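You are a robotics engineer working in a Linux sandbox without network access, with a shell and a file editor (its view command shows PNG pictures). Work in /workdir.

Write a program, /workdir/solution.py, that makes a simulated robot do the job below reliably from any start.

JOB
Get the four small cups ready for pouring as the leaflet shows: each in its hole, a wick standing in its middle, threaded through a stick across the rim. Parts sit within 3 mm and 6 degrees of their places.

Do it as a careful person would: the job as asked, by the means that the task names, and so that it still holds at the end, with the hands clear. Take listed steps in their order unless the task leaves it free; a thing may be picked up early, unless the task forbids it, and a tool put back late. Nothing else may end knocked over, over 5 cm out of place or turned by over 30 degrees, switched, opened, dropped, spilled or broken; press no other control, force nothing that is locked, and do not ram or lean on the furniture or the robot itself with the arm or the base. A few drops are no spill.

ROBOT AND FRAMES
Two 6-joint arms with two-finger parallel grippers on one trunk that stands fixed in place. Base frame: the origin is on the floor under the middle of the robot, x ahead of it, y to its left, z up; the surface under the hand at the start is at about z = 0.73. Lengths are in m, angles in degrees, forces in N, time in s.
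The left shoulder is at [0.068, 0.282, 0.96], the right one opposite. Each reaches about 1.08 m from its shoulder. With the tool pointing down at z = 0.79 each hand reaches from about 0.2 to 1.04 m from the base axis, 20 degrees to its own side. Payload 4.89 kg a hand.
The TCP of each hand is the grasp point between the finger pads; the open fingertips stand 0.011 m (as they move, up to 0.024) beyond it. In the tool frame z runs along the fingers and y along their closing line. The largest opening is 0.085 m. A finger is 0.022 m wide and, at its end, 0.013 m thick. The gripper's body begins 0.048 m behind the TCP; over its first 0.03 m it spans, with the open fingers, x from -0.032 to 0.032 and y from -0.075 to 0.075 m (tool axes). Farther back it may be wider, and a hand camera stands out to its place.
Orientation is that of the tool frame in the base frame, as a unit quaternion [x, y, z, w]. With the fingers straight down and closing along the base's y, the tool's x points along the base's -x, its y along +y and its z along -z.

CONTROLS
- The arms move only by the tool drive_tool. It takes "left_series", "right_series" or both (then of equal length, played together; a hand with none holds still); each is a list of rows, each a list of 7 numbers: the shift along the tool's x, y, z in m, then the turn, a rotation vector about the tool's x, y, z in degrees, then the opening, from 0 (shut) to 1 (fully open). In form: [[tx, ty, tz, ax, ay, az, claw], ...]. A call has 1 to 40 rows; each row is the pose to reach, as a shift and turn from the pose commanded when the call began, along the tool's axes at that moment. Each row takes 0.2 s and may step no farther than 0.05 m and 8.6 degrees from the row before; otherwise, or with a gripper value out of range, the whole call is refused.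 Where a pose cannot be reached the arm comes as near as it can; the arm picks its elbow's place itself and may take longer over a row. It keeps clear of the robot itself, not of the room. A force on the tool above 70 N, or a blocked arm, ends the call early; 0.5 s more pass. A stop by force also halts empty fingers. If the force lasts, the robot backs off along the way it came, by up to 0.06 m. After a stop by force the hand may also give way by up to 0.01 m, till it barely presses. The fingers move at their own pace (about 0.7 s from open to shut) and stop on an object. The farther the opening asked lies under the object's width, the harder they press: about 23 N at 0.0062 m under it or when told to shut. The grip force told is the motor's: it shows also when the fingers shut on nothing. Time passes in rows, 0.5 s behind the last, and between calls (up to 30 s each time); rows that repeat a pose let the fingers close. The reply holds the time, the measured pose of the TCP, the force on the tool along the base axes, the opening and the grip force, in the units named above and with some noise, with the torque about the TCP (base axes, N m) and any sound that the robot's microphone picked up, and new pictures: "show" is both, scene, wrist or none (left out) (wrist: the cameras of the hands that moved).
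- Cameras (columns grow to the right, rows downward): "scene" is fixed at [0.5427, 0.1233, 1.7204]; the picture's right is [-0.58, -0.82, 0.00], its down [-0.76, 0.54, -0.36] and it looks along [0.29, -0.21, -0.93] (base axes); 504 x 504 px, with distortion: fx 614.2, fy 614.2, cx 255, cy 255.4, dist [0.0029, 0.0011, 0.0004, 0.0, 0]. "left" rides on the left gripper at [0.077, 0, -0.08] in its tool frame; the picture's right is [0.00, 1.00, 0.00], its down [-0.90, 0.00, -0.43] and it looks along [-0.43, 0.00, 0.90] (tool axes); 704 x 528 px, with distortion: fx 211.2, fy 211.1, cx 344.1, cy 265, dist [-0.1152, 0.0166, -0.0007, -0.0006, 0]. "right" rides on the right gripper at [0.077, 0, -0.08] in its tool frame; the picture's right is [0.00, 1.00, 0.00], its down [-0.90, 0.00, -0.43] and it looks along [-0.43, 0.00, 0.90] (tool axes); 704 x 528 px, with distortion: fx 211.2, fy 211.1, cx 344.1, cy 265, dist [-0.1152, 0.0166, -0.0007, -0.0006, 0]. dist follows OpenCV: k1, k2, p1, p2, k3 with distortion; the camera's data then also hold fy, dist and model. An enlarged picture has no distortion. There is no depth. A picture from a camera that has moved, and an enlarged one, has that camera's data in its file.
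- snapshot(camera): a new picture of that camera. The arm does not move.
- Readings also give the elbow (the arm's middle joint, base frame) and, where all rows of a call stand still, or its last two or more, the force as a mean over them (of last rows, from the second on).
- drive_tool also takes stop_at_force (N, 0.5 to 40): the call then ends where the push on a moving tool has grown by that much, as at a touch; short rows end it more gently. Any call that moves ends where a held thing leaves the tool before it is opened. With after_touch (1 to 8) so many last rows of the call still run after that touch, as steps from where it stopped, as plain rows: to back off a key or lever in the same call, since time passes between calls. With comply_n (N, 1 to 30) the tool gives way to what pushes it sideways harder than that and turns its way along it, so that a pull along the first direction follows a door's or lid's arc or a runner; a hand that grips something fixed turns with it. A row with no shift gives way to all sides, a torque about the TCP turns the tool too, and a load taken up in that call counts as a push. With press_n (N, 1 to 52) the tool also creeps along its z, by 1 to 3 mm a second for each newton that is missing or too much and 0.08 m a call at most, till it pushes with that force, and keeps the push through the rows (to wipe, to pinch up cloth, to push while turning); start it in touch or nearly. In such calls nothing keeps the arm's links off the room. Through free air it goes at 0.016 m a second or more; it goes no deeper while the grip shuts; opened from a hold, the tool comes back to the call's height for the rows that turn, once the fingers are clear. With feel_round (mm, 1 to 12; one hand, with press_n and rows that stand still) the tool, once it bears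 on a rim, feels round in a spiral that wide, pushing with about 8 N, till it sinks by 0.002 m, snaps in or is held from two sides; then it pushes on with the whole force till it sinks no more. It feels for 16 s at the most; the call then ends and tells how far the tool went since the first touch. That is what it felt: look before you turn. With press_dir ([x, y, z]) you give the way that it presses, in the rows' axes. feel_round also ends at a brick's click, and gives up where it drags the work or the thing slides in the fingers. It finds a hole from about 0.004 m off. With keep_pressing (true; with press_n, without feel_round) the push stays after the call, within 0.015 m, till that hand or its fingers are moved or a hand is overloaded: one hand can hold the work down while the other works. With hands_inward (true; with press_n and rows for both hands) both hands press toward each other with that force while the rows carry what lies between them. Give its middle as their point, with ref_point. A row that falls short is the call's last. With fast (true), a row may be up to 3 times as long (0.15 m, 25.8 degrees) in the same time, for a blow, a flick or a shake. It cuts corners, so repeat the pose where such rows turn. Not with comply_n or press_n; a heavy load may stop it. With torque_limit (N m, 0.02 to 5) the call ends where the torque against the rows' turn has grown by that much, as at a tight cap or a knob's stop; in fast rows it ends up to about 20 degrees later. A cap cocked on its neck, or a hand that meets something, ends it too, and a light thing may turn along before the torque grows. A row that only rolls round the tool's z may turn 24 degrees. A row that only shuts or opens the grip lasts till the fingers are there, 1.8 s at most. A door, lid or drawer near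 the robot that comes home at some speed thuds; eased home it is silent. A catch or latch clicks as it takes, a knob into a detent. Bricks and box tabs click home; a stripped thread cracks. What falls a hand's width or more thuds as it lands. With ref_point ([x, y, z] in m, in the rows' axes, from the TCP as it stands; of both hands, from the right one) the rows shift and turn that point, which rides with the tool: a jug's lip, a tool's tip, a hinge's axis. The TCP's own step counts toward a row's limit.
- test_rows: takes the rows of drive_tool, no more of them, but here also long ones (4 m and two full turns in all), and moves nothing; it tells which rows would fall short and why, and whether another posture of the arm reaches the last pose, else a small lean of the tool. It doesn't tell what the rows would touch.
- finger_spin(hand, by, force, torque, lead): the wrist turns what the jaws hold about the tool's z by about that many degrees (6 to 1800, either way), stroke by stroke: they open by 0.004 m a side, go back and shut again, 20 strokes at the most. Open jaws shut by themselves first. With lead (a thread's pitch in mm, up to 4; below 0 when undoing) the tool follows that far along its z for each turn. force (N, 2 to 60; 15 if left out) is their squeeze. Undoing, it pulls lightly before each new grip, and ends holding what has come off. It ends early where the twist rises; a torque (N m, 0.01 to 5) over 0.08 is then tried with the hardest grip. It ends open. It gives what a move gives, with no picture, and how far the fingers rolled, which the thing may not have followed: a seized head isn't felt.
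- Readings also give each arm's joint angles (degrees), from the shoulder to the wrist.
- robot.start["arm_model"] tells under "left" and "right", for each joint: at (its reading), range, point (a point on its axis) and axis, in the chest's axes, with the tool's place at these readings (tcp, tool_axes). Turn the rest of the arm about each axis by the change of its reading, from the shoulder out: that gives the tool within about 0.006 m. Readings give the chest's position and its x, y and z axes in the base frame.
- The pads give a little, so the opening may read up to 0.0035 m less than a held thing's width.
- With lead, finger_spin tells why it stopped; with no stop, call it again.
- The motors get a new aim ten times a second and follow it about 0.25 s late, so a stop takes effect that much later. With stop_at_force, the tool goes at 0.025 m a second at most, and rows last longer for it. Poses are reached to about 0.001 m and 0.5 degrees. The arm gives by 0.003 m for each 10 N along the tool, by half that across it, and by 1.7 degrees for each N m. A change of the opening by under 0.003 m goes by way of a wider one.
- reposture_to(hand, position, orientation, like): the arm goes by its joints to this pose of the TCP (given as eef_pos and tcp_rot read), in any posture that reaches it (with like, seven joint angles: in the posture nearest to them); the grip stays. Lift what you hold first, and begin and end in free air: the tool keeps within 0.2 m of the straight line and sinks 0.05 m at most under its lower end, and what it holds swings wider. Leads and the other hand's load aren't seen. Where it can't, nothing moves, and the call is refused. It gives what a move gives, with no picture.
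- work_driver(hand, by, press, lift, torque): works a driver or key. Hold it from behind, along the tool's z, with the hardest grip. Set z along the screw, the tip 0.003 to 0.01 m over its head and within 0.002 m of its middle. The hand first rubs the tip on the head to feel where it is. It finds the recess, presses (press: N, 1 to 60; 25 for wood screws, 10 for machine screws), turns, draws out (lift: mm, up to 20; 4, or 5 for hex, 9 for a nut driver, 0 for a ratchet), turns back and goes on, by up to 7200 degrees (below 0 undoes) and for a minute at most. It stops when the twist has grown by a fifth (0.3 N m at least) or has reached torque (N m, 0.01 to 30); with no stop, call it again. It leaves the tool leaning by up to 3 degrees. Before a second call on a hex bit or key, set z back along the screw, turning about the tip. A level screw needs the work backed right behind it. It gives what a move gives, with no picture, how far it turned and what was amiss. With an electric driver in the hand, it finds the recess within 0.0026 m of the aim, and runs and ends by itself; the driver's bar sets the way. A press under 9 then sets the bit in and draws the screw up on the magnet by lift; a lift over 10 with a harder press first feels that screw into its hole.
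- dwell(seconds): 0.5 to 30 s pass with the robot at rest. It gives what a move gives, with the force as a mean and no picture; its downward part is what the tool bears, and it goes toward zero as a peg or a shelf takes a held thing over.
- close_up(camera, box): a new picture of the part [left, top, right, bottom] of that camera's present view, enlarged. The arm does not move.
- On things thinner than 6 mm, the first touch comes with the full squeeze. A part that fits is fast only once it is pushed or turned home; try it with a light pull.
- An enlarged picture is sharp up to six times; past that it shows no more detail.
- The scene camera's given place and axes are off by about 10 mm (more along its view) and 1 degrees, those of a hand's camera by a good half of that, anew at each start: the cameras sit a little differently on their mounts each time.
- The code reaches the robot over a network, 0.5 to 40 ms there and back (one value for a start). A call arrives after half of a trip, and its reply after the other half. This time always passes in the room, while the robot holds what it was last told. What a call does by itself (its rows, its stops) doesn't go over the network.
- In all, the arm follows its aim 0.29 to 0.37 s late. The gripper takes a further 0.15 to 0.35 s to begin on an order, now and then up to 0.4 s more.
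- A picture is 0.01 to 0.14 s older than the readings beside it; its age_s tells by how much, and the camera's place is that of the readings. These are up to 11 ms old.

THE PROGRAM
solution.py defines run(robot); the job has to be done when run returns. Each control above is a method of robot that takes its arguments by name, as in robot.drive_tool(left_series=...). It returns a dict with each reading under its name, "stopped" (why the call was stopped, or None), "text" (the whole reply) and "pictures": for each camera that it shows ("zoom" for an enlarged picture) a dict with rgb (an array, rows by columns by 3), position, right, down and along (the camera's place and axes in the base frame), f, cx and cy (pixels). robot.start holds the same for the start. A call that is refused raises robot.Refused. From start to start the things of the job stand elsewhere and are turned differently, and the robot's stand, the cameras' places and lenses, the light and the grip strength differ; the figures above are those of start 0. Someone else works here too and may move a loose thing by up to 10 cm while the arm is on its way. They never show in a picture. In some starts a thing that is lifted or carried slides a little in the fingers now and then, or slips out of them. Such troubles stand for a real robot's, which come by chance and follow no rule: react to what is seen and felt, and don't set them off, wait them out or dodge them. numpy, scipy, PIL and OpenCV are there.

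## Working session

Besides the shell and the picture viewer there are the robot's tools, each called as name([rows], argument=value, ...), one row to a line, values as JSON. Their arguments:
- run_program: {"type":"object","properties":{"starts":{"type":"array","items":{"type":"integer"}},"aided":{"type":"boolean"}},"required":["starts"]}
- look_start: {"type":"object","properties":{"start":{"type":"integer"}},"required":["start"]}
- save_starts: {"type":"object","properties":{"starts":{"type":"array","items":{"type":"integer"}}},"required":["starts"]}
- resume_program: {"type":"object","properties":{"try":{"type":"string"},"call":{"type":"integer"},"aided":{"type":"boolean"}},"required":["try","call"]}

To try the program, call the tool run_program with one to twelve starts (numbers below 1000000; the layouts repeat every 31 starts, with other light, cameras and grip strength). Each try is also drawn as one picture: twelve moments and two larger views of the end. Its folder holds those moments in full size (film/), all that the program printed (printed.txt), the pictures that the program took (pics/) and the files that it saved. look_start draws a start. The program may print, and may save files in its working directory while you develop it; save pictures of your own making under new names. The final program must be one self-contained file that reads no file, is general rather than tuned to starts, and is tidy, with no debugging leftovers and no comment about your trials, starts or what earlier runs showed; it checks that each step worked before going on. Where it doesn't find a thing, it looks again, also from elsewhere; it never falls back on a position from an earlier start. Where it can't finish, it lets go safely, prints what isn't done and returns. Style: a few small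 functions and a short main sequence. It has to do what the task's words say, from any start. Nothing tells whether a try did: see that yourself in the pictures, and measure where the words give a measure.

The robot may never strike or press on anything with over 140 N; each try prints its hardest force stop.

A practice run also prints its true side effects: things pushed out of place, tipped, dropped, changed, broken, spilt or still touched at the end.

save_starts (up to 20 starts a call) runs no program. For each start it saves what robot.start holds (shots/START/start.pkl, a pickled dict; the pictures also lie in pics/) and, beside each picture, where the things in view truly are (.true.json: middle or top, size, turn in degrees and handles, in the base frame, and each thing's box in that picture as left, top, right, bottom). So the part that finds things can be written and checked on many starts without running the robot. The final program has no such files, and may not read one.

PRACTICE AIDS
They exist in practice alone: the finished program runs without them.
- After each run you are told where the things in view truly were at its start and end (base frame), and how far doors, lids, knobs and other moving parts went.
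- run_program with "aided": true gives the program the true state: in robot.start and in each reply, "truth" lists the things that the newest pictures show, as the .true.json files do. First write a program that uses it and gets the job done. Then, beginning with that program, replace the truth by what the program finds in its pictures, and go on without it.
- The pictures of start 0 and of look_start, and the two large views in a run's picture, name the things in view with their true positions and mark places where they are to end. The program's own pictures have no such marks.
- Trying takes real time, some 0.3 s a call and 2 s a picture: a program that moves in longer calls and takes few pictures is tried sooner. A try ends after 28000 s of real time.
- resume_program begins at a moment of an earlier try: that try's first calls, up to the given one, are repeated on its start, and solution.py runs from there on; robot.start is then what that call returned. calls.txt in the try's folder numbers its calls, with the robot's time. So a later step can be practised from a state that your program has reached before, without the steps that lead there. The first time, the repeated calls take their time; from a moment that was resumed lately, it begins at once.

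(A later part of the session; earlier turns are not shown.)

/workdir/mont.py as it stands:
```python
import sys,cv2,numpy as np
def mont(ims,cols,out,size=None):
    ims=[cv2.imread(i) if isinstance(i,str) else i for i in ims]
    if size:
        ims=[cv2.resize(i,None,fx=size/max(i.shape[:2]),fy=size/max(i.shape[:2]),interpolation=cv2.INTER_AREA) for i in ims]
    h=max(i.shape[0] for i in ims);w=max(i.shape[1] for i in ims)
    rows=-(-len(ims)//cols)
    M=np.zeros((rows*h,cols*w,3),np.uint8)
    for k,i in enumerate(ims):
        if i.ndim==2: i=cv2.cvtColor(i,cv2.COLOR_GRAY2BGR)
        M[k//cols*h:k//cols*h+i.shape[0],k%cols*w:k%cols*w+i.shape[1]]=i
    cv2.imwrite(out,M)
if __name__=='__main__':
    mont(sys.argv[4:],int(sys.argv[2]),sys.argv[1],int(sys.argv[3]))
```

```bash
cd /workdir && cat src/20_view.py; cat fr.py; cat t32.py; cat pv.py
```

```text
# ---------------------------------------------------------------- pictures

class View:
    """An undistorted picture from a hand's camera, with the tool's pose at that moment."""

    def __init__(self, picture, hand, tool):
        self.hand, self.tool = hand, tool
        self.focal, self.centre = picture["f"], np.array([picture["cx"], picture["cy"]])
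        rgb = picture["rgb"].astype(np.float32)
        self.image = cv2.GaussianBlur(rgb / np.float32(np.percentile(rgb, 70) + 1), (0, 0), 0.7)
        self.hidden_below = np.full(rgb.shape[:2], np.inf, np.float32)
        self.hidden_below[3:-3, 3:-3] = 0
        for part in finger_parts(hand.width):
            self.hide(apply(tool, part), 0.001 if hand.calibrated else 0.008)

    @property
    def camera(self):
        return self.tool @ CAMERA_MOUNT @ self.hand.mount_error

    @property
    def eye(self):
        return self.camera[:3, 3]

    @property
    def clear(self):
        return np.uint8(self.hidden_below == 0)

    def pixels(self, points):
        seen = apply(inverse(self.camera), points)
        return seen[..., :2] / np.maximum(seen[..., 2:], 0.01) * self.focal + self.centre

    def points_at(self, pixels, z):
        """The points on a level plane that are seen at some pixels."""
        sights = np.insert((pixels - self.centre) / self.focal, 2, 1, axis=-1) @ self.camera[:3, :3].T
        return self.eye + sights * (z - self.eye[2]) / np.minimum(sights[..., 2:], -0.1)

    def pixel_size(self, points):
        return apply(inverse(self.camera), points)[..., 2] / self.focal

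    def outline(self, points):
        return cv2.convexHull(np.clip(self.pixels(points), -5000, 5000).round().astype(np.int32))

    def hide(self, corners, margin, window=None):
        """Leave out of account what a convex body covers below its top, but for a window in it."""
        grown = (corners[:, None] + block(margin, margin, -margin, margin)).reshape(-1, 3)
        cover = cv2.fillConvexPoly(np.zeros_like(self.hidden_below), self.outline(grown), corners[:, 2].max())
        if window is not None:
            cv2.fillConvexPoly(cover, self.outline(window), 0)
        self.hidden_below = np.maximum(self.hidden_below, cover)

    def sees(self, points):
        column, row = np.clip(self.pixels(points).round(), 0, np.array(self.image.shape[1::-1]) - 1).astype(int).T
        return points[..., 2] > self.hidden_below[row, column].T

    def colours(self, pixels):
        """The colours at a two-dimensional array of pixels."""
        found = cv2.remap(self.image, pixels.astype(np.float32), None, cv2.INTER_LINEAR,
                          borderMode=cv2.BORDER_REPLICATE)
        return found.reshape(*pixels.shape[:2], -1)

    def onto_level(self, points, z):
        """Where the lines of sight through points meet a level plane."""
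        sight = points - self.eye
        return self.eye + sight * (z - self.eye[2]) / sight[..., 2:]

    def with_image(self, image):
        other = copy.copy(self)
        other.image = image
        return other


def saturated(contrast):
    return contrast ** 2 / (contrast ** 2 + 0.06 ** 2)


def find_edges(view, thing, pose, reach):
    """Look across each edge of a thing for the picture's edge, about as far as reach.

    A thing's tint asks for edges whose inside holds more of that colour mix; without one, any edge will do.
    Gives the points, their normals, the offsets found, the edges' strengths and the pixel size.
    """
    points, normals = thing.edges(apply(inverse(pose), view.eye))
    points, normals = apply(pose, points), normals @ pose[:3, :3].T
    seen = view.sees(points)
    points, normals = points[seen], normals[seen]
    if not len(points):
        return points, normals, np.zeros(0), np.zeros(0), np.zeros(0)
    pixel = view.pixel_size(points)
    steps, reach = np.linspace(-3, 3, 37), np.maximum(reach, pixel)
    middle = view.pixels(points)[:, None]
    across = (view.pixels(points + 1e-4 * normals)[:, None] - middle) / 1e-4
    line = middle + across * (reach[:, None] * steps)[..., None]
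    span = across * np.maximum(1.1 * pixel, reach / 8)[:, None, None]
    inner, outer = view.colours(line - span), view.colours(line + span)
    if thing.tint is None:
        contrast = np.linalg.norm(inner - outer, axis=2) / np.sqrt(3)
    else:
        contrast = np.maximum((inner - outer) @ np.array(thing.tint), 0)
    contrast = contrast / (0.3 + 0.7 * inner.mean(axis=(1, 2)))[:, None]
    before, here, after = contrast[:, :-2], contrast[:, 1:-1], contrast[:, 2:]
    strength = saturated(here) * (here >= before) * (here >= after)
    best = np.arange(len(points)), np.argmax(strength * np.exp(-steps[1:-1] ** 2 / 2), axis=1)
    between = (before - after)[best] / np.minimum(2 * (before + after - 2 * here)[best], -1e-6)
    offsets = (steps[1:-1][best[1]] + np.clip(between, -0.5, 0.5) / 6) * reach
    return points, normals, offsets, strength[best], pixel


def robust_step(rows, offsets, strengths, pixel, reach, prior, slack):
    """The change that explains the offsets best, heeding no stray ones; slack ties it to a prior."""
    change = np.zeros(rows.shape[1])
    scale, hold = np.maximum(reach / 2, pixel / 2), 1 / np.square(slack)
    for _ in range(4):
        weights = strengths / (1 + ((offsets - rows @ change) / scale) ** 2) / (2 * np.maximum(reach / 2, pixel)) ** 2
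        change = np.linalg.solve(rows.T * weights @ rows + np.diag(hold), rows.T * weights @ offsets + hold * prior)
    return change


def motion_rows(points, normals, pivot):
    """How a small shift and a small turn about a pivot move edges along their normals."""
    return np.c_[normals, np.cross(points - pivot, normals)]


FREE = (0.02, 0.02, 0.02, 0.3, 0.3, 0.3)
LEVEL = (0.02, 0.02, 1e-6, 1e-6, 1e-6, 0.3)
UPRIGHT = (0.01, 0.01, 1e-4, 0.002, 0.002, 0.01)


def fit(thing, pose, views, reach, finest=0.0003, slack=FREE):
    """Draw a pose onto the edges in the views, looking ever less far for them; slack counts at the thing's anchor."""
    total, anchor = np.zeros(6), thing.anchor
    for distance in np.geomspace(reach, finest, 4 + int(2 * np.log2(reach / finest))):
        found = [find_edges(view, thing, pose, distance) for view in views]
        points, normals, offsets, strengths, pixel = map(np.concatenate, zip(*found))
        change = robust_step(motion_rows(points, normals, (pose @ anchor)[:3, 3]), offsets, strengths, pixel,
                             distance, -total, slack)
        pose, total = nudged(pose @ anchor, change) @ inverse(anchor), total + change
    return pose


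def support(thing, pose, views):
    """The share of a thing's edges in view that the pictures bear out, and the number of those edges."""
    found = [find_edges(view, thing, pose, 0.0005) for view in views]
    _, _, offsets, strengths, pixel = map(np.concatenate, zip(*found))
    borne_out = strengths * np.exp(-(offsets / np.maximum(0.0006, pixel)) ** 2)
    return borne_out.sum() / max(len(offsets), 40), len(offsets)


class Area:
    """A level grid of cells about a centre; rows run along x and columns along y."""

    def __init__(self, centre, half, step):
        self.centre, self.half, self.step = np.array(centre), half, step
        self.corner = self.centre - [*half, 0]
        self.shape = [int(2 * length / step) + 1 for length in half]

    def raised(self, rise, step=0.002):
        return Area(self.centre + rise * UP, self.half, step)

    def resample(self, view, image, rise=0.0):
        """An image of a view as seen from straight above, with zeros where the view shows nothing."""
        lens = np.array([[view.focal, 0, view.centre[0]], [0, view.focal, view.centre[1]], [0, 0, 1]])
        cells = np.c_[[0, self.step, 0, 0], [self.step, 0, 0, 0], [*self.corner + rise * UP, 1]]
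        return cv2.warpPerspective(image, lens @ inverse(view.camera)[:3] @ cells, self.shape[::-1],
                                   flags=cv2.INTER_LINEAR | cv2.WARP_INVERSE_MAP)

    def peaks(self, scores, count, spacing):
        """The cells and positions of the highest scores, no two nearer than spacing."""
        scores, found, gap = scores.copy(), [], int(spacing / self.step)
        for _ in range(count):
            row, column = np.unravel_index(np.argmax(scores), scores.shape)
            found.append(((row, column), self.corner + self.step * np.array([row, column, 0])))
            scores[max(row - gap, 0):row + gap + 1, max(column - gap, 0):column + gap + 1] = -np.inf
        return found


def match_outline(view, thing, area, attitudes, count):
    """The likeliest poses of a thing, from sliding its outline over the view as seen from above."""
    plan = cv2.GaussianBlur(area.resample(view, view.image @ np.float32(thing.tint)), (0, 0), 1.2)
    slopes = np.stack(np.gradient(plan)) * cv2.erode(area.resample(view, view.clear), np.ones((9, 9)))
    slopes /= np.linalg.norm(slopes, axis=0) + 0.012
    maps = []
    for attitude in attitudes:
        pose = shift(*area.centre) @ attitude
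        points, normals = thing.edges(apply(inverse(pose), view.eye))
        on_plan = view.onto_level(apply(pose, points), area.centre[2])
        inward = unit(view.onto_level(apply(pose, points - 1e-4 * normals), area.centre[2]) - on_plan)
        cells = np.round((on_plan - area.centre)[:, :2] / area.step).astype(int)
        size = np.abs(cells).max(axis=0)
        kernels = np.zeros((2, *(2 * size + 1)), np.float32)
        for axis in (0, 1):
            np.add.at(kernels[axis], tuple((cells + size).T), inward[:, axis] / len(cells))
        maps.append(sum(cv2.filter2D(slopes[axis], -1, kernels[axis], borderType=cv2.BORDER_CONSTANT)
                        for axis in (0, 1)))
    best = np.argmax(maps, axis=0)
    return [shift(*position) @ attitudes[best[cell]]
            for cell, position in area.peaks(np.max(maps, axis=0), count, 0.02)]


def calibrate(hand, holder, views, doubt=0.008):
    """Find how the hand's camera really sits on its mount, from views of the holder's holes.

    Gives the share of the holder's edges that are borne out in any colour, the mount's error and the holder's pose.
    """
    pose, total, hand.mount_error = holder.pose, np.zeros(12), np.eye(4)
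    slack = (0.02, 0.02, 0.02, 1e-6, 1e-6, 0.1, 0.01, 0.01, 0.01, 0.02, 0.02, 0.02)
    for reach in np.geomspace(doubt, 0.0003, 14):
        found = []
        for view in views:
            points, normals, *rest = find_edges(view, holder, pose, reach)
            of_camera = motion_rows(points, normals, view.eye) @ np.kron(np.eye(2), view.camera[:3, :3])
            found.append((np.c_[motion_rows(points, normals, pose[:3, 3]), -of_camera], *rest))
        change = robust_step(*map(np.concatenate, zip(*found)), reach, -total, slack)
        pose, total = nudged(pose, change[:6]), total + change
        hand.mount_error = hand.mount_error @ nudged(np.eye(4), change[6:])
    return support(holder.tinted(None), pose, views)[0], hand.mount_error, pose
# replay pictures of a final-build run
from dv import *
import json,os
class Pics:
    def __init__(s,run):
        s.run=run;s.hands={k:FH(k) for k in('left','right')}
    def view(s,n,side,width=0.028):
        f=f'/workdir/runs/{s.run}/pics/{n:03d}_zoom'
        p=json.load(open(f+'.json'));p['rgb']=cv2.imread(f+'.png')[:,:,::-1].copy()
        axes=Rotation.from_matrix(np.c_[p['right'],p['down'],p['along']])
        cam=shift(*p['position'])@turn(*axes.as_rotvec(degrees=True))
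        h=s.hands[side];h.width=width
        v=View(p,h,cam@inverse(CAMERA_MOUNT));v.rgb=p['rgb'];v.index=n;v.e={};return v
from fr import *
P=Pics('029_start1014')
b=Bench.__new__(Bench);b.hands=list(P.hands.values());b.holder,b.board,b.leaflet=Holder(),Board(),Leaflet();b.loose=[];b.stations=[{} for _ in range(4)];b.at_work=None
for side,ks in(('left',(6,9,11,14)),('right',(18,20,23,25))):
    V=[P.view(k,side,0.085) for k in ks];h=P.hands[side]
    b.holder.pose=shift(0.737,-0.005,0.767)
    pose=calibrate(h,b.holder,V);print(side,pp(pose),support(b.holder,pose,V),h.mount_error[:3,3]*1000,rotation_vector(h.mount_error));h.hp=pose
def insp(side,ks,index,kinds):
    V=[P.view(k,side) for k in ks];b.holder.pose=P.hands[side].hp;b.loose=[];b.stations=[{} for _ in range(4)]
    seat=b.place_for(Cup,index)
    T=[(Cup('blue') if k is Cup else k()) for k in kinds]
    for t in T: t.pose=seat@shift(z=t.rise)
    b.loose=list(T)
    relocate(b,b.holder,V,LEVEL);seat2=b.place_for(Cup,index)
    print(side,ks,'holder moved',(seat2-seat)[:3,3]*1000)
    for t in sorted(T,key=lambda t:not isinstance(t,Stick)):
        level = shift(*t.position[:2], seat[2, 3] + t.rise)
        s1=measure(b,t,V,[level],LEVEL);s2=measure(b,t,V,t.jolted,t.slack)
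        ok=relocate_at(b,t,V,seat)
        print('  ',t.name,ok,'%.2f %.2f'%(s1[0],s2[0]),(t.middle-seat2[:3,3])*1000,pp(t.pose))
    return V,T
if __name__=='__main__':
    ims=[]
    for side,ks,kinds in(('right',(378,380),(Cup,Wick)),('right',(390,392),KINDS),('right',(428,430),(Cup,Wick)),('right',(456,458),KINDS),('right',(499,501),(Cup,Wick)),('right',(522,524),(Cup,Wick))):
      for side in ('left','right'):
        V,T=insp(side,ks,2,kinds)
import json,glob,os,sys,cv2,numpy as np
from mont import mont
run=sys.argv[1]
fs=sorted(glob.glob(f'runs/{run}/pics/*_zoom.json'),key=lambda f:int(os.path.basename(f).split('_')[0]))
T={int(l.split()[0]):float(l.split()[1]) for l in open(f'runs/{run}/calls.txt')}
num=lambda f:int(os.path.basename(f).split('_')[0])
if len(sys.argv)==4:
    for f in fs:
        n=num(f)
        if int(sys.argv[2])<=n<=int(sys.argv[3]):
            j=json.load(open(f));print(n,int(T.get(n-1,0)),np.round(np.array(j['position'])*1000).astype(int),int(j['f']),end=' | ')
else:
    ks=[k for a in sys.argv[4:] for k in (range(*map(int,a.split(':'))) if ':' in a else [int(a)])]
    ims=[]
    for f in fs:
        if num(f) in ks:
            im=cv2.imread(f[:-4]+'png');cv2.putText(im,'%d %ds'%(num(f),T.get(num(f)-1,0)),(8,50),0,1.8,(255,0,255),4);ims.append(im)
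    mont(ims,int(sys.argv[2]),'v/a.png',int(sys.argv[3]))
```

```bash
cd /workdir && cat runs/035_start1059/printed.txt; python3 pv.py 035_start1059 380 900; echo; cat src/10_base.py | sed -n 1,313p
```

```text
Looking again: the green cup is not where it was.
Looking again: the wick is not in the fingers as it was.
Looking again: the way down for the wick is blocked.
Looking again: the way down for the wick is blocked.
Looking again: the way down for the wick is blocked.
Looking again: no wick is found that can be taken.
Looking again: no wick is found that can be taken.
Looking again: no wick is found that can be taken.
Looking again: no wick is found that can be taken.
Looking again: no wick is found that can be taken.
Looking again: no wick is found that can be taken.
Looking again: no wick is found that can be taken.
Looking again: no wick is found that can be taken.
Looking again: the right hand was stopped: stopped in row 10 (right hand): the held thing left the tool; the commanded pose is now the measured one.
Looking again: no wick is found that can be taken.
Giving up: no wick is found that can be taken.
Not done: the stick at the orange cup's hole.
Not done: the stick at the green cup's hole.
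Not done: the stick at the blue cup's hole.
Not done: the wick at the yellow cup's hole.
Not done: the stick at the yellow cup's hole.
380 781 [656 -42 976] 265 | 383 785 [ 732 -103 1033] 368 | 385 787 [ 732 -254 1032] 366 | 387 789 [ 732 -405 1031] 365 | 389 791 [ 705 -404  973] 265 | 391 793 [ 706 -256  974] 265 | 393 795 [ 703 -104  974] 268 | 396 799 [ 733   -4 1032] 366 | 398 802 [ 732  148 1032] 369 | 400 804 [ 734  295 1034] 366 | 402 807 [706 295 974] 263 | 404 809 [706 147 975] 265 | 406 811 [707  -5 976] 263 | 410 817 [720 218 920] 1089 | 415 825 [ 720  217 1016] 879 | 425 865 [686  54 981] 497 | 427 869 [719 124 984] 493 | 430 875 [725  40 982] 473 | 432 877 [683 -27 984] 487 | 434 879 [732 -42 984] 467 | 436 911 [ 684 -105  982] 467 | 438 913 [ 717 -106  977] 491 | 440 915 [ 664 -167  976] 487 | 442 918 [ 622   17 1035] 373 | 444 920 [ 625  164 1034] 370 | 446 922 [ 624  315 1034] 370 | 448 926 [597 315 974] 261 | 450 931 [595 165 973] 265 | 452 933 [596  16 975] 265 | 455 937 [ 621 -123 1031] 368 | 457 939 [ 624 -275 1033] 365 | 459 941 [ 622 -424 1031] 367 | 461 973 [ 595 -425  974] 267 | 463 976 [ 596 -277  976] 269 | 466 978 [ 597 -123  976] 267 | 468 980 [ 600 -206  951] 978 | 470 982 [ 564 -133  951] 1000 | 473 988 [719 208 952] 939 | 475 993 [689 134 952] 941 | 478 997 [776 130 952] 956 | 480 999 [802 205 954] 958 | 482 1001 [ 775   44 1033] 365 | 484 1003 [ 776  198 1033] 369 | 486 1036 [ 775  346 1032] 365 | 488 1039 [747 346 973] 260 | 490 1044 [748 195 973] 259 | 492 1049 [746  44 972] 261 | 496 1057 [ 773 -154 1031] 365 | 498 1069 [ 772 -305 1032] 367 | 500 1073 [ 773 -456 1034] 368 | 502 1077 [ 747 -455  974] 263 | 504 1079 [ 747 -307  971] 261 | 506 1081 [ 748 -155  974] 265 | 508 1083 [ 682  -45 1033] 371 | 511 1085 [ 683 -194 1034] 371 | 513 1087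 [ 683 -345 1034] 371 | 515 1089 [ 657 -345  974] 265 | 517 1091 [ 656 -193  973] 264 | 519 1094 [658 -45 974] 263 | 522 1098 [ 684  -66 1032] 366 | 524 1100 [ 686   86 1035] 368 | 526 1103 [ 684  235 1037] 374 | 528 1105 [658 235 975] 261 | 530 1109 [658  86 973] 259 | 532 1113 [658 -66 972] 259 | 536 1118 [600 -96 938] 1233 | 541 1124 [ 601  -95 1039] 1062 | 551 1174 [685  51 982] 499 | 553 1177 [722 123 982] 484 | 555 1182 [725  40 984] 481 | 557 1183 [682 -27 984] 491 | 559 1209 [730 -41 983] 468 | 561 1211 [ 682 -104  984] 478 | 563 1213 [ 716 -106  977] 491 | 566 1218 [ 663 -166  974] 484 | 568 1220 [ 734   -3 1034] 372 | 570 1224 [ 735  146 1036] 374 | 572 1227 [ 734  294 1035] 367 | 574 1229 [708 295 974] 262 | 576 1232 [708 144 976] 265 | 578 1234 [707  -5 973] 261 | 581 1238 [ 732 -106 1033] 369 | 583 1270 [ 733 -253 1034] 371 | 585 1272 [ 733 -406 1034] 370 | 587 1275 [ 706 -405  974] 265 | 589 1277 [ 705 -256  973] 266 | 591 1279 [ 706 -106  973] 264 | 595 1285 [716 207 951] 933 | 597 1290 [689 135 951] 941 | 600 1294 [ 597 -206  951] 975 | 602 1296 [ 565 -133  952] 999 | 605 1298 [800 206 951] 941 | 607 1300 [775 131 951] 949 | 609 1335 [ 625   14 1033] 365 | 611 1337 [ 624  164 1033] 367 | 613 1341 [ 622  317 1031] 368 | 615 1346 [601 314 976] 260 | 617 1349 [599 165 974] 260 | 620 1354 [597  14 975] 261 | 623 1366 [ 622 -124 1030] 366 | 625 1370 [ 622 -276 1031] 367 | 627 1372 [ 622 -427 1033] 369 | 629 1374 [ 596 -425  973] 265 | 631 1376 [ 597 -276  974] 263 | 633 1378 [ 596 -125  973] 265 | 635 1380 [ 775 -154 1033] 369 | 637 1382 [ 774 -306 1033] 373 | 639 1384 [ 774 -455 1034] 374 | 641 1387 [ 747 -455  974] 265 | 643 1389 [ 747 -305  972] 262 | 645 1391 [ 744 -155  972] 266 | 649 1396 [ 774   44 1033] 369 | 651 1398 [ 776  193 1033] 365 | 653 1402 [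 775  345 1035] 368 | 655 1407 [748 344 976] 264 | 657 1409 [748 195 977] 265 | 659 1411 [749  45 975] 263 | 662 1415 [668 172 903] 951 | 668 1456 [669 172 999] 790 | 679 1471 [686  52 982] 497 | 681 1500 [722 124 985] 497 | 683 1502 [727  41 982] 472 | 685 1504 [682 -26 982] 485 | 687 1506 [731 -41 982] 467 | 689 1508 [ 684 -104  982] 467 | 691 1510 [ 716 -106  976] 485 | 693 1519 [ 663 -167  977] 490 | 695 1521 [ 684  -66 1034] 368 | 697 1523 [ 684   85 1033] 369 | 699 1525 [ 684  235 1033] 369 | 701 1528 [659 235 975] 261 | 703 1530 [659  85 976] 262 | 705 1562 [656 -66 974] 263 | 708 1564 [ 684  -44 1032] 365 | 710 1566 [ 684 -196 1033] 366 | 712 1568 [ 684 -345 1032] 363 | 714 1570 [ 657 -344  975] 266 | 716 1572 [ 658 -194  977] 267 | 718 1580 [658 -44 975] 264 | 722 1584 [802 205 950] 941 | 724 1586 [776 130 949] 939 | 727 1588 [ 593 -280  949] 999 | 729 1590 [ 566 -204  952] 1021 | 731 1628 [ 600 -206  951] 989 | 733 1631 [ 564 -134  950] 992 | 735 1635 [ 734 -105 1033] 365 | 737 1640 [ 733 -254 1034] 372 | 739 1642 [ 732 -406 1031] 370 | 741 1645 [ 707 -406  975] 268 | 743 1651 [ 708 -257  975] 265 | 745 1655 [ 705 -106  973] 268 | 748 1659 [ 734   -5 1036] 370 | 750 1662 [ 736  148 1034] 369 | 752 1665 [ 734  295 1033] 366 | 754 1669 [708 295 974] 259 | 756 1674 [708 146 972] 258 | 759 1680 [706  -3 975] 264 | 761 1684 [ 624   14 1034] 368 | 763 1687 [ 624  164 1034] 369 | 765 1691 [ 622  313 1033] 370 | 767 1693 [597 314 975] 265 | 769 1695 [598 162 976] 264 | 771 1700 [596  15 976] 264 | 774 1704 [ 625 -123 1030] 363 | 776 1708 [ 623 -275 1031] 367 | 778 1710 [ 621 -424 1031] 367 | 780 1715 [ 596 -426  974] 267 | 782 1720 [ 596 -276  975] 269 | 784 1723 [ 595 -126  973] 266 | 789 1731 [778 167 936] 1239 | 794 1737 [ 777  167 1027] 972 | 797 1740 [671 109 988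] 633 | 803 1746 [684  51 984] 506 | 805 1748 [722 124 984] 490 | 808 1752 [ 591 -166  926] 1210 | 813 1757 [ 590 -165 1026] 945 | 816 1761 [670  26 987] 632 | 823 1768 [727  40 984] 477 | 825 1776 [684 -27 983] 484 | 828 1778 [591 -85 927] 1211 | 835 1787 [ 592  -84 1027] 945 | 838 1819 [670 -57 988] 628 | 848 1830 [ 682 -104  981] 467 | 850 1838 [731 -39 982] 467 | 854 1843 [686  50 983] 499 | 856 1845 [721 123 986] 496 | 858 1847 [726  39 985] 480 | 860 1849 [684 -28 984] 489 | 862 1881 [732 -42 984] 469 | 864 1883 [ 681 -106  984] 481 | 866 1886 [ 717 -105  976] 488 | 868 1888 [ 662 -166  977] 496 | 870 1890 [ 773   45 1031] 366 | 872 1892 [ 774  194 1032] 366 | 874 1897 [ 774  345 1034] 367 | 876 1901 [748 344 975] 262 | 878 1903 [748 194 973] 260 | 880 1905 [748  47 975] 262 | 883 1909 [ 773 -153 1033] 373 | 885 1911 [ 776 -306 1035] 370 | 887 1943 [ 772 -457 1033] 372 | 889 1947 [ 746 -456  974] 267 | 891 1949 [ 746 -305  973] 263 | 893 1951 [ 749 -155  972] 259 | 896 1953 [ 683  -46 1034] 370 | 898 1955 [ 683 -194 1034] 371 | 900 1957 [ 684 -343 1032] 369 | 
"""Get four paper cups ready for pouring: cups into the holder, a wick into each, a stick over each wick.

Lengths are in metres, angles in degrees, and a pose is a 4 x 4 matrix in the base frame.
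"""
import copy
import functools
import itertools
from collections import namedtuple

import cv2
import numpy as np
from scipy.optimize import linprog
from scipy.spatial.transform import Rotation

UP = np.array([0.0, 0.0, 1.0])


class Setback(Exception):
    """A step did not work out."""


# ---------------------------------------------------------------- geometry

def shift(x=0.0, y=0.0, z=0.0):
    pose = np.eye(4)
    pose[:3, 3] = x, y, z
    return pose


def turn(x=0.0, y=0.0, z=0.0):
    """The pose that turns by a rotation vector."""
    pose = np.eye(4)
    pose[:3, :3] = cv2.Rodrigues(np.radians([x, y, z]))[0]
    return pose


def yaws(*bounds):
    """The turns about z through a range of angles."""
    return [turn(z=angle) for angle in np.arange(*bounds)]


def rotation_vector(pose):
    return Rotation.from_matrix(pose[:3, :3]).as_rotvec(degrees=True)


def inverse(pose):
    return np.linalg.inv(pose)


def apply(pose, points):
    return points @ pose[:3, :3].T + pose[:3, 3]


def placed(pose, position):
    """The same orientation at another position."""
    return shift(*(position - pose[:3, 3])) @ pose


def nudged(pose, change):
    """A pose shifted by change[:3] and turned about its origin by change[3:] radians, in base axes."""
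    return placed(turn(*np.degrees(change[3:])) @ pose, pose[:3, 3] + change[:3])


def difference(pose, other):
    """The change that nudges another pose into a pose."""
    return np.r_[(pose - other)[:3, 3], np.radians(rotation_vector(pose @ inverse(other)))]


def unit(vectors):
    return vectors / (np.linalg.norm(vectors, axis=-1, keepdims=True) + 1e-12)


def angle_between(a, b):
    return np.degrees(np.arccos(np.clip(unit(a) @ unit(b), -1, 1)))


def heading(vector):
    return np.degrees(np.arctan2(vector[1], vector[0]))


def pointing(axis):
    """A turn that takes z onto an axis and keeps y level."""
    return turn(z=heading(axis)) @ turn(y=angle_between(axis, UP))


def apart(a, b):
    """The level distance between two poses."""
    return np.linalg.norm(a[:2, 3] - b[:2, 3])


def ring(radius, z=0.0, count=48):
    """Points on a level circle about the z axis, and the outward direction at each."""
    angles = (np.arange(count) + 0.5) * 2 * np.pi / count
    outward = np.c_[np.cos(angles), np.sin(angles), np.zeros(count)]
    return radius * outward + z * UP, outward


def block(half_x, half_y, low, high):
    """The corners of a box about the z axis."""
    return np.array(list(itertools.product((-half_x, half_x), (-half_y, half_y), (low, high))))


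# ---------------------------------------------------------------- the arms

FULL_OPENING = 0.085
WARM_GREY = (1.08, 1.0, 0.91)
POINTING_DOWN = turn(y=180)
CAMERA_MOUNT = shift(0.077, 0, -0.08) @ turn(z=90) @ turn(x=-25.5)
SHOULDERS = {"left": np.array([0.06, 0.42, 0.96]), "right": np.array([0.06, -0.42, 0.96])}
TOOL_LENGTH, WRIST_OFFSET, WRIST_LINK, ARM_RADIUS = 0.242, 0.134, 0.1, 0.075
LONGEST_STRETCH, DEEPEST_DIP = 0.812, 0.05
PARKING, ARMS_APART = np.array([0.38, 0.38, 1.02]), 0.26


def tool_frame(yaw=0.0, pitch=0.0):
    """Fingers down with the camera behind them, facing along yaw and swung forward by pitch."""
    return turn(z=yaw) @ POINTING_DOWN @ turn(y=-pitch)


def yaw_and_lean(pose):
    """Split a tool's orientation into its yaw and the lean that follows, as a rotation vector."""
    axis = -pose[:3, 2]
    lean = unit(np.cross(UP, axis)) * angle_between(UP, axis)
    return heading(-(turn(*-lean) @ pose)[:3, 0]), lean


def straight_way(start, goal, step):
    """Tool poses along a straight line; the yaw never passes round behind the wrist."""
    (yaw0, lean0), (yaw1, lean1) = yaw_and_lean(start), yaw_and_lean(goal)
    travel, swing = goal[:3, 3] - start[:3, 3], np.hypot(yaw1 - yaw0, np.linalg.norm(lean1 - lean0))
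    count = int(max(np.linalg.norm(travel) / step, swing / 7.5)) + 1
    return [placed(turn(*(lean0 + t * (lean1 - lean0))) @ tool_frame(yaw0 + t * (yaw1 - yaw0)),
                   start[:3, 3] + t * travel) for t in np.arange(1, count + 1) / count]


def way_out(tool):
    """The most upward direction in which open fingers slide off what lies between them."""
    return unit(UP - tool[2, 1] * tool[:3, 1])


def fingertip(width):
    """How far the fingertips stand beyond the TCP at an opening."""
    return np.sqrt(0.0575 ** 2 - (width / 2 - 0.0057) ** 2) - 0.033


def finger_parts(width):
    """The fingers and their links as wedges of eight corners each, in the tool frame."""
    gap, tip = width / 2, fingertip(width)
    slices = [(tip, 0.011, gap, gap + 0.008), (tip - 0.004, 0.011, gap, gap + 0.008),
              (tip - 0.007, 0.011, gap, gap + 0.014), (tip - 0.036, 0.011, gap, gap + 0.016),
              (tip - 0.041, 0.02, gap, gap + 0.033), (-0.05, 0.02, gap, 0.075)]
    return [np.array([[x, side * y, z] for z, half, inner, outer in pair
                      for x in (-half, half) for y in (inner, outer)])
            for side in (-1, 1) for pair in zip(slices, slices[1:])]


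def skin(corners, spacing):
    """Points all over the faces of a wedge or box of eight corners."""
    points = corners.reshape(2, 2, 2, 3)
    for axis in range(3):
        count = int(np.linalg.norm(np.diff(points, axis=axis), axis=-1).max() / spacing) + 2
        points = np.linspace(points.take(0, axis), points.take(1, axis), count, axis=axis)
    on_face = np.ones(points.shape[:3], bool)
    on_face[1:-1, 1:-1, 1:-1] = False
    return points[on_face]


GRIPPER_BODY = np.r_[skin(block(0.036, 0.078, -0.08, -0.047), 0.02), skin(block(0.045, 0.045, -0.17, -0.08), 0.045),
                     skin(block(0.04, 0.03, -0.12, -0.062) + [0.068, 0, 0], 0.02),
                     skin(block(0.06, 0.06, -0.3, -0.17), 0.065)]


@functools.cache
def gripper_points(width):
    fingers = [skin(part, 0.0058 if part[:, 2].min() > -0.03 else 0.02) for part in finger_parts(width)]
    return np.unique(np.concatenate([*fingers, GRIPPER_BODY]).round(5), axis=0)


def colour_cast(rgb):
    """The colour cast of a hand's camera, from the gripper's body at the foot of its picture."""
    rows, columns = rgb.shape[:2]
    body = rgb[rows * 7 // 8:, columns * 2 // 5:columns * 3 // 5].mean(axis=(0, 1)) + 0.5
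    return np.float32(body / body[1] / WARM_GREY)


class Hand:
    """One arm with its gripper and its camera."""

    def __init__(self, robot, side):
        self.robot, self.side, self.sign = robot, side, np.sign(SHOULDERS[side][1])
        self.reply = robot.start
        self.commanded = self.pose
        self.lens = robot.start["pictures"][side]
        self.cast = colour_cast(self.lens["rgb"])
        self.asked_width = min(self.width, FULL_OPENING)
        self.mount_error, self.calibrated = np.eye(4), False
        self.place_errors, self.wall = [], -np.inf
        self.load, self.load_in_tool, self.grip = None, None, None

    @property
    def width(self):
        return self.reply[self.side + "_width"]

    @property
    def pose(self):
        rotation = Rotation.from_quat(self.reply[self.side + "_tcp_rot"]).as_rotvec(degrees=True)
        return shift(*self.reply[self.side + "_eef_pos"]) @ turn(*rotation)

    @property
    def outline(self):
        """Points on the gripper and on what it holds, in the tool frame."""
        points = gripper_points(round(self.asked_width, 3))
        return points if self.load is None else np.r_[points, apply(self.load_in_tool, self.load.hull)]

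    def facing(self, position):
        """The yaw in which the arm points at a position."""
        return heading(position - SHOULDERS[self.side])

    def reaches(self, pose):
        wrist = pose[:3, 3] - TOOL_LENGTH * pose[:3, 2] - SHOULDERS[self.side]
        aside = np.arcsin(min(1.0, WRIST_OFFSET / np.hypot(*wrist[:2]))) * self.sign
        swing = np.arctan2(wrist[1], wrist[0]) + aside
        ahead = np.array([np.cos(swing), np.sin(swing), 0])
        link = unit(pose[2, 2] * -ahead + pose[:3, 2] @ ahead * UP)
        forearm_end = wrist - WRIST_LINK * link
        outermost = SHOULDERS[self.side][1] + min(forearm_end @ ahead * ahead[1], wrist[1]) - ARM_RADIUS
        other_hand = PARKING * [1, -self.sign, 1] - SHOULDERS[self.side]
        return (0.3 < np.hypot(forearm_end @ ahead, forearm_end[2]) < LONGEST_STRETCH
                and forearm_end[2] > -DEEPEST_DIP and outermost > self.wall
                and all(np.hypot(*(joint - other_hand)[:2]) > ARMS_APART for joint in (wrist, forearm_end))
                and angle_between(link, -pose[:3, 0]) < 150 and abs(yaw_and_lean(pose)[0]) < 165)

    def drive(self, poses, width=None, **options):
        """Play tool poses as rows, and tell whether they were stopped early.

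        Rows count from the commanded pose. The joints' friction leaves each reading a little off it, so its
        estimate follows the readings only in part, unless the arm has set it anew.
        """
        widths = np.broadcast_to(self.asked_width if width is None else width, len(poses))
        steps, self.asked_width = inverse(self.commanded) @ poses, widths[-1]
        rows = [np.r_[step[:3, 3], rotation_vector(step), np.clip(width / FULL_OPENING, 0, 1)].tolist()
                for step, width in zip(steps, widths)]
        try:
            self.reply = self.robot.drive_tool(**{self.side + "_series": rows}, **options)
        except self.robot.Refused as refusal:
            raise Setback(f"a move of the {self.side} hand was refused: {refusal}") from None
        miss = difference(self.pose, poses[-1])
        fell_short = np.linalg.norm(miss[:3]) > 0.004 or "out of reach" in self.reply["text"]
        anew = self.reply["stopped"] or "press_n" in options or fell_short
        self.commanded = self.pose if anew else nudged(poses[-1], miss / 4)
        return bool(self.reply["stopped"])

    def follow(self, goals, step, width=None, **options):
        """Go through the goals in turn and come to rest at the last; tell whether a stop came first."""
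        legs = zip((self.commanded, *goals), goals)
        way = [pose for start, goal in legs for pose in straight_way(start, goal, step)]
        parts = [way[first:first + 38] for first in range(0, len(way), 38)]
        return any(self.drive(rows + rows[-1:] * 2, width, **options) for rows in parts)

    def move(self, *goals, width=None):
        """Go through free air. A hand that holds nothing goes on when it is told that a thing has left it."""
        stopped = self.follow(goals, 0.045, width)
        if stopped and self.load is None and "left the tool" in self.reply["stopped"]:
            nearest = np.argmin([np.linalg.norm((goal - self.pose)[:3, 3]) for goal in goals])
            stopped = self.follow(goals[nearest:], 0.045, width)
        if stopped:
            raise Setback(f"the {self.side} hand was stopped: {self.reply['stopped']}")

    def feel_towards(self, goal, step=0.004):
        """Go slowly to a goal, and tell whether a touch ended the way."""
        return self.follow([goal], step, stop_at_force=2.0)

    def settle(self, goal, point, tolerance):
        """Come down to a goal afresh until a point that rides on the tool is well over its place."""
        for _ in range(6):
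            if apart(self.pose @ point, goal @ point) < tolerance:
                break
            self.move(shift(z=0.002) @ goal, goal)

    def set_width(self, width):
        self.drive([self.commanded] * 3, width)

    def close_to(self, width, steps):
        """Close the fingers, the last of the way in small steps so as not to dent a soft thing."""
        if steps > 1:
            self.drive([self.commanded] * steps, np.linspace(width + 0.007, width, steps))
        self.set_width(width)

    def pinches(self):
        """Whether something keeps the fingers from closing; a soft thing may take a second reading to feel."""
        for _ in range(2):
            if (self.width > self.asked_width + 0.0012
                    or self.asked_width > 0 and self.reply[self.side + "_gripper_force"] > 0.35):
                return True
            self.set_width(self.asked_width)
        return False

    def photograph(self, points):
        """An enlarged picture from the hand's camera that takes in the points."""
        seen = apply(inverse(self.pose @ CAMERA_MOUNT @ self.mount_error), points)
        seen[:, 2] = np.maximum(seen[:, 2], 0.02)
        lens, size = self.lens, np.array(self.lens["rgb"].shape[1::-1])
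        matrix = np.array([[lens["f"], 0, lens["cx"]], [0, lens.get("fy", lens["f"]), lens["cy"]], [0, 0, 1]])
        pixels = cv2.projectPoints(seen, np.zeros(3), np.zeros(3), matrix, lens.get("dist"))[0][:, 0]
        middle = np.clip((pixels.min(0) + pixels.max(0)) / 2, size / 8, size * 7 / 8)
        half = np.maximum(np.ptp(pixels, axis=0) / 2, size / 12)
        box = np.r_[np.maximum(middle - half, 0), np.minimum(middle + half, size)]
        picture = self.robot.close_up(camera=self.side, box=[int(v) for v in box])["pictures"]["zoom"]
        axes = Rotation.from_matrix(np.c_[picture["right"], picture["down"], picture["along"]])
        camera = shift(*picture["position"]) @ turn(*axes.as_rotvec(degrees=True))
        self.place_errors.append((camera @ inverse(CAMERA_MOUNT) - self.pose)[:3, 3])
        camera = shift(*-np.median(self.place_errors, axis=0)) @ camera
        return View(picture, self, camera @ inverse(CAMERA_MOUNT))
```

```bash
cd /workdir && python3 pv.py 035_start1059 4 400 395:445 && cat runs/034_start1047/printed.txt
```

```text
Looking again: the orange cup is not where it was.
Looking again: the left hand was stopped: stopped in row 9 (left hand): the held thing left the tool; the commanded pose is now the measured one.
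Looking again: no wick is found that can be taken.
Looking again: no wick is found that can be taken.
Looking again: no wick is found that can be taken.
```

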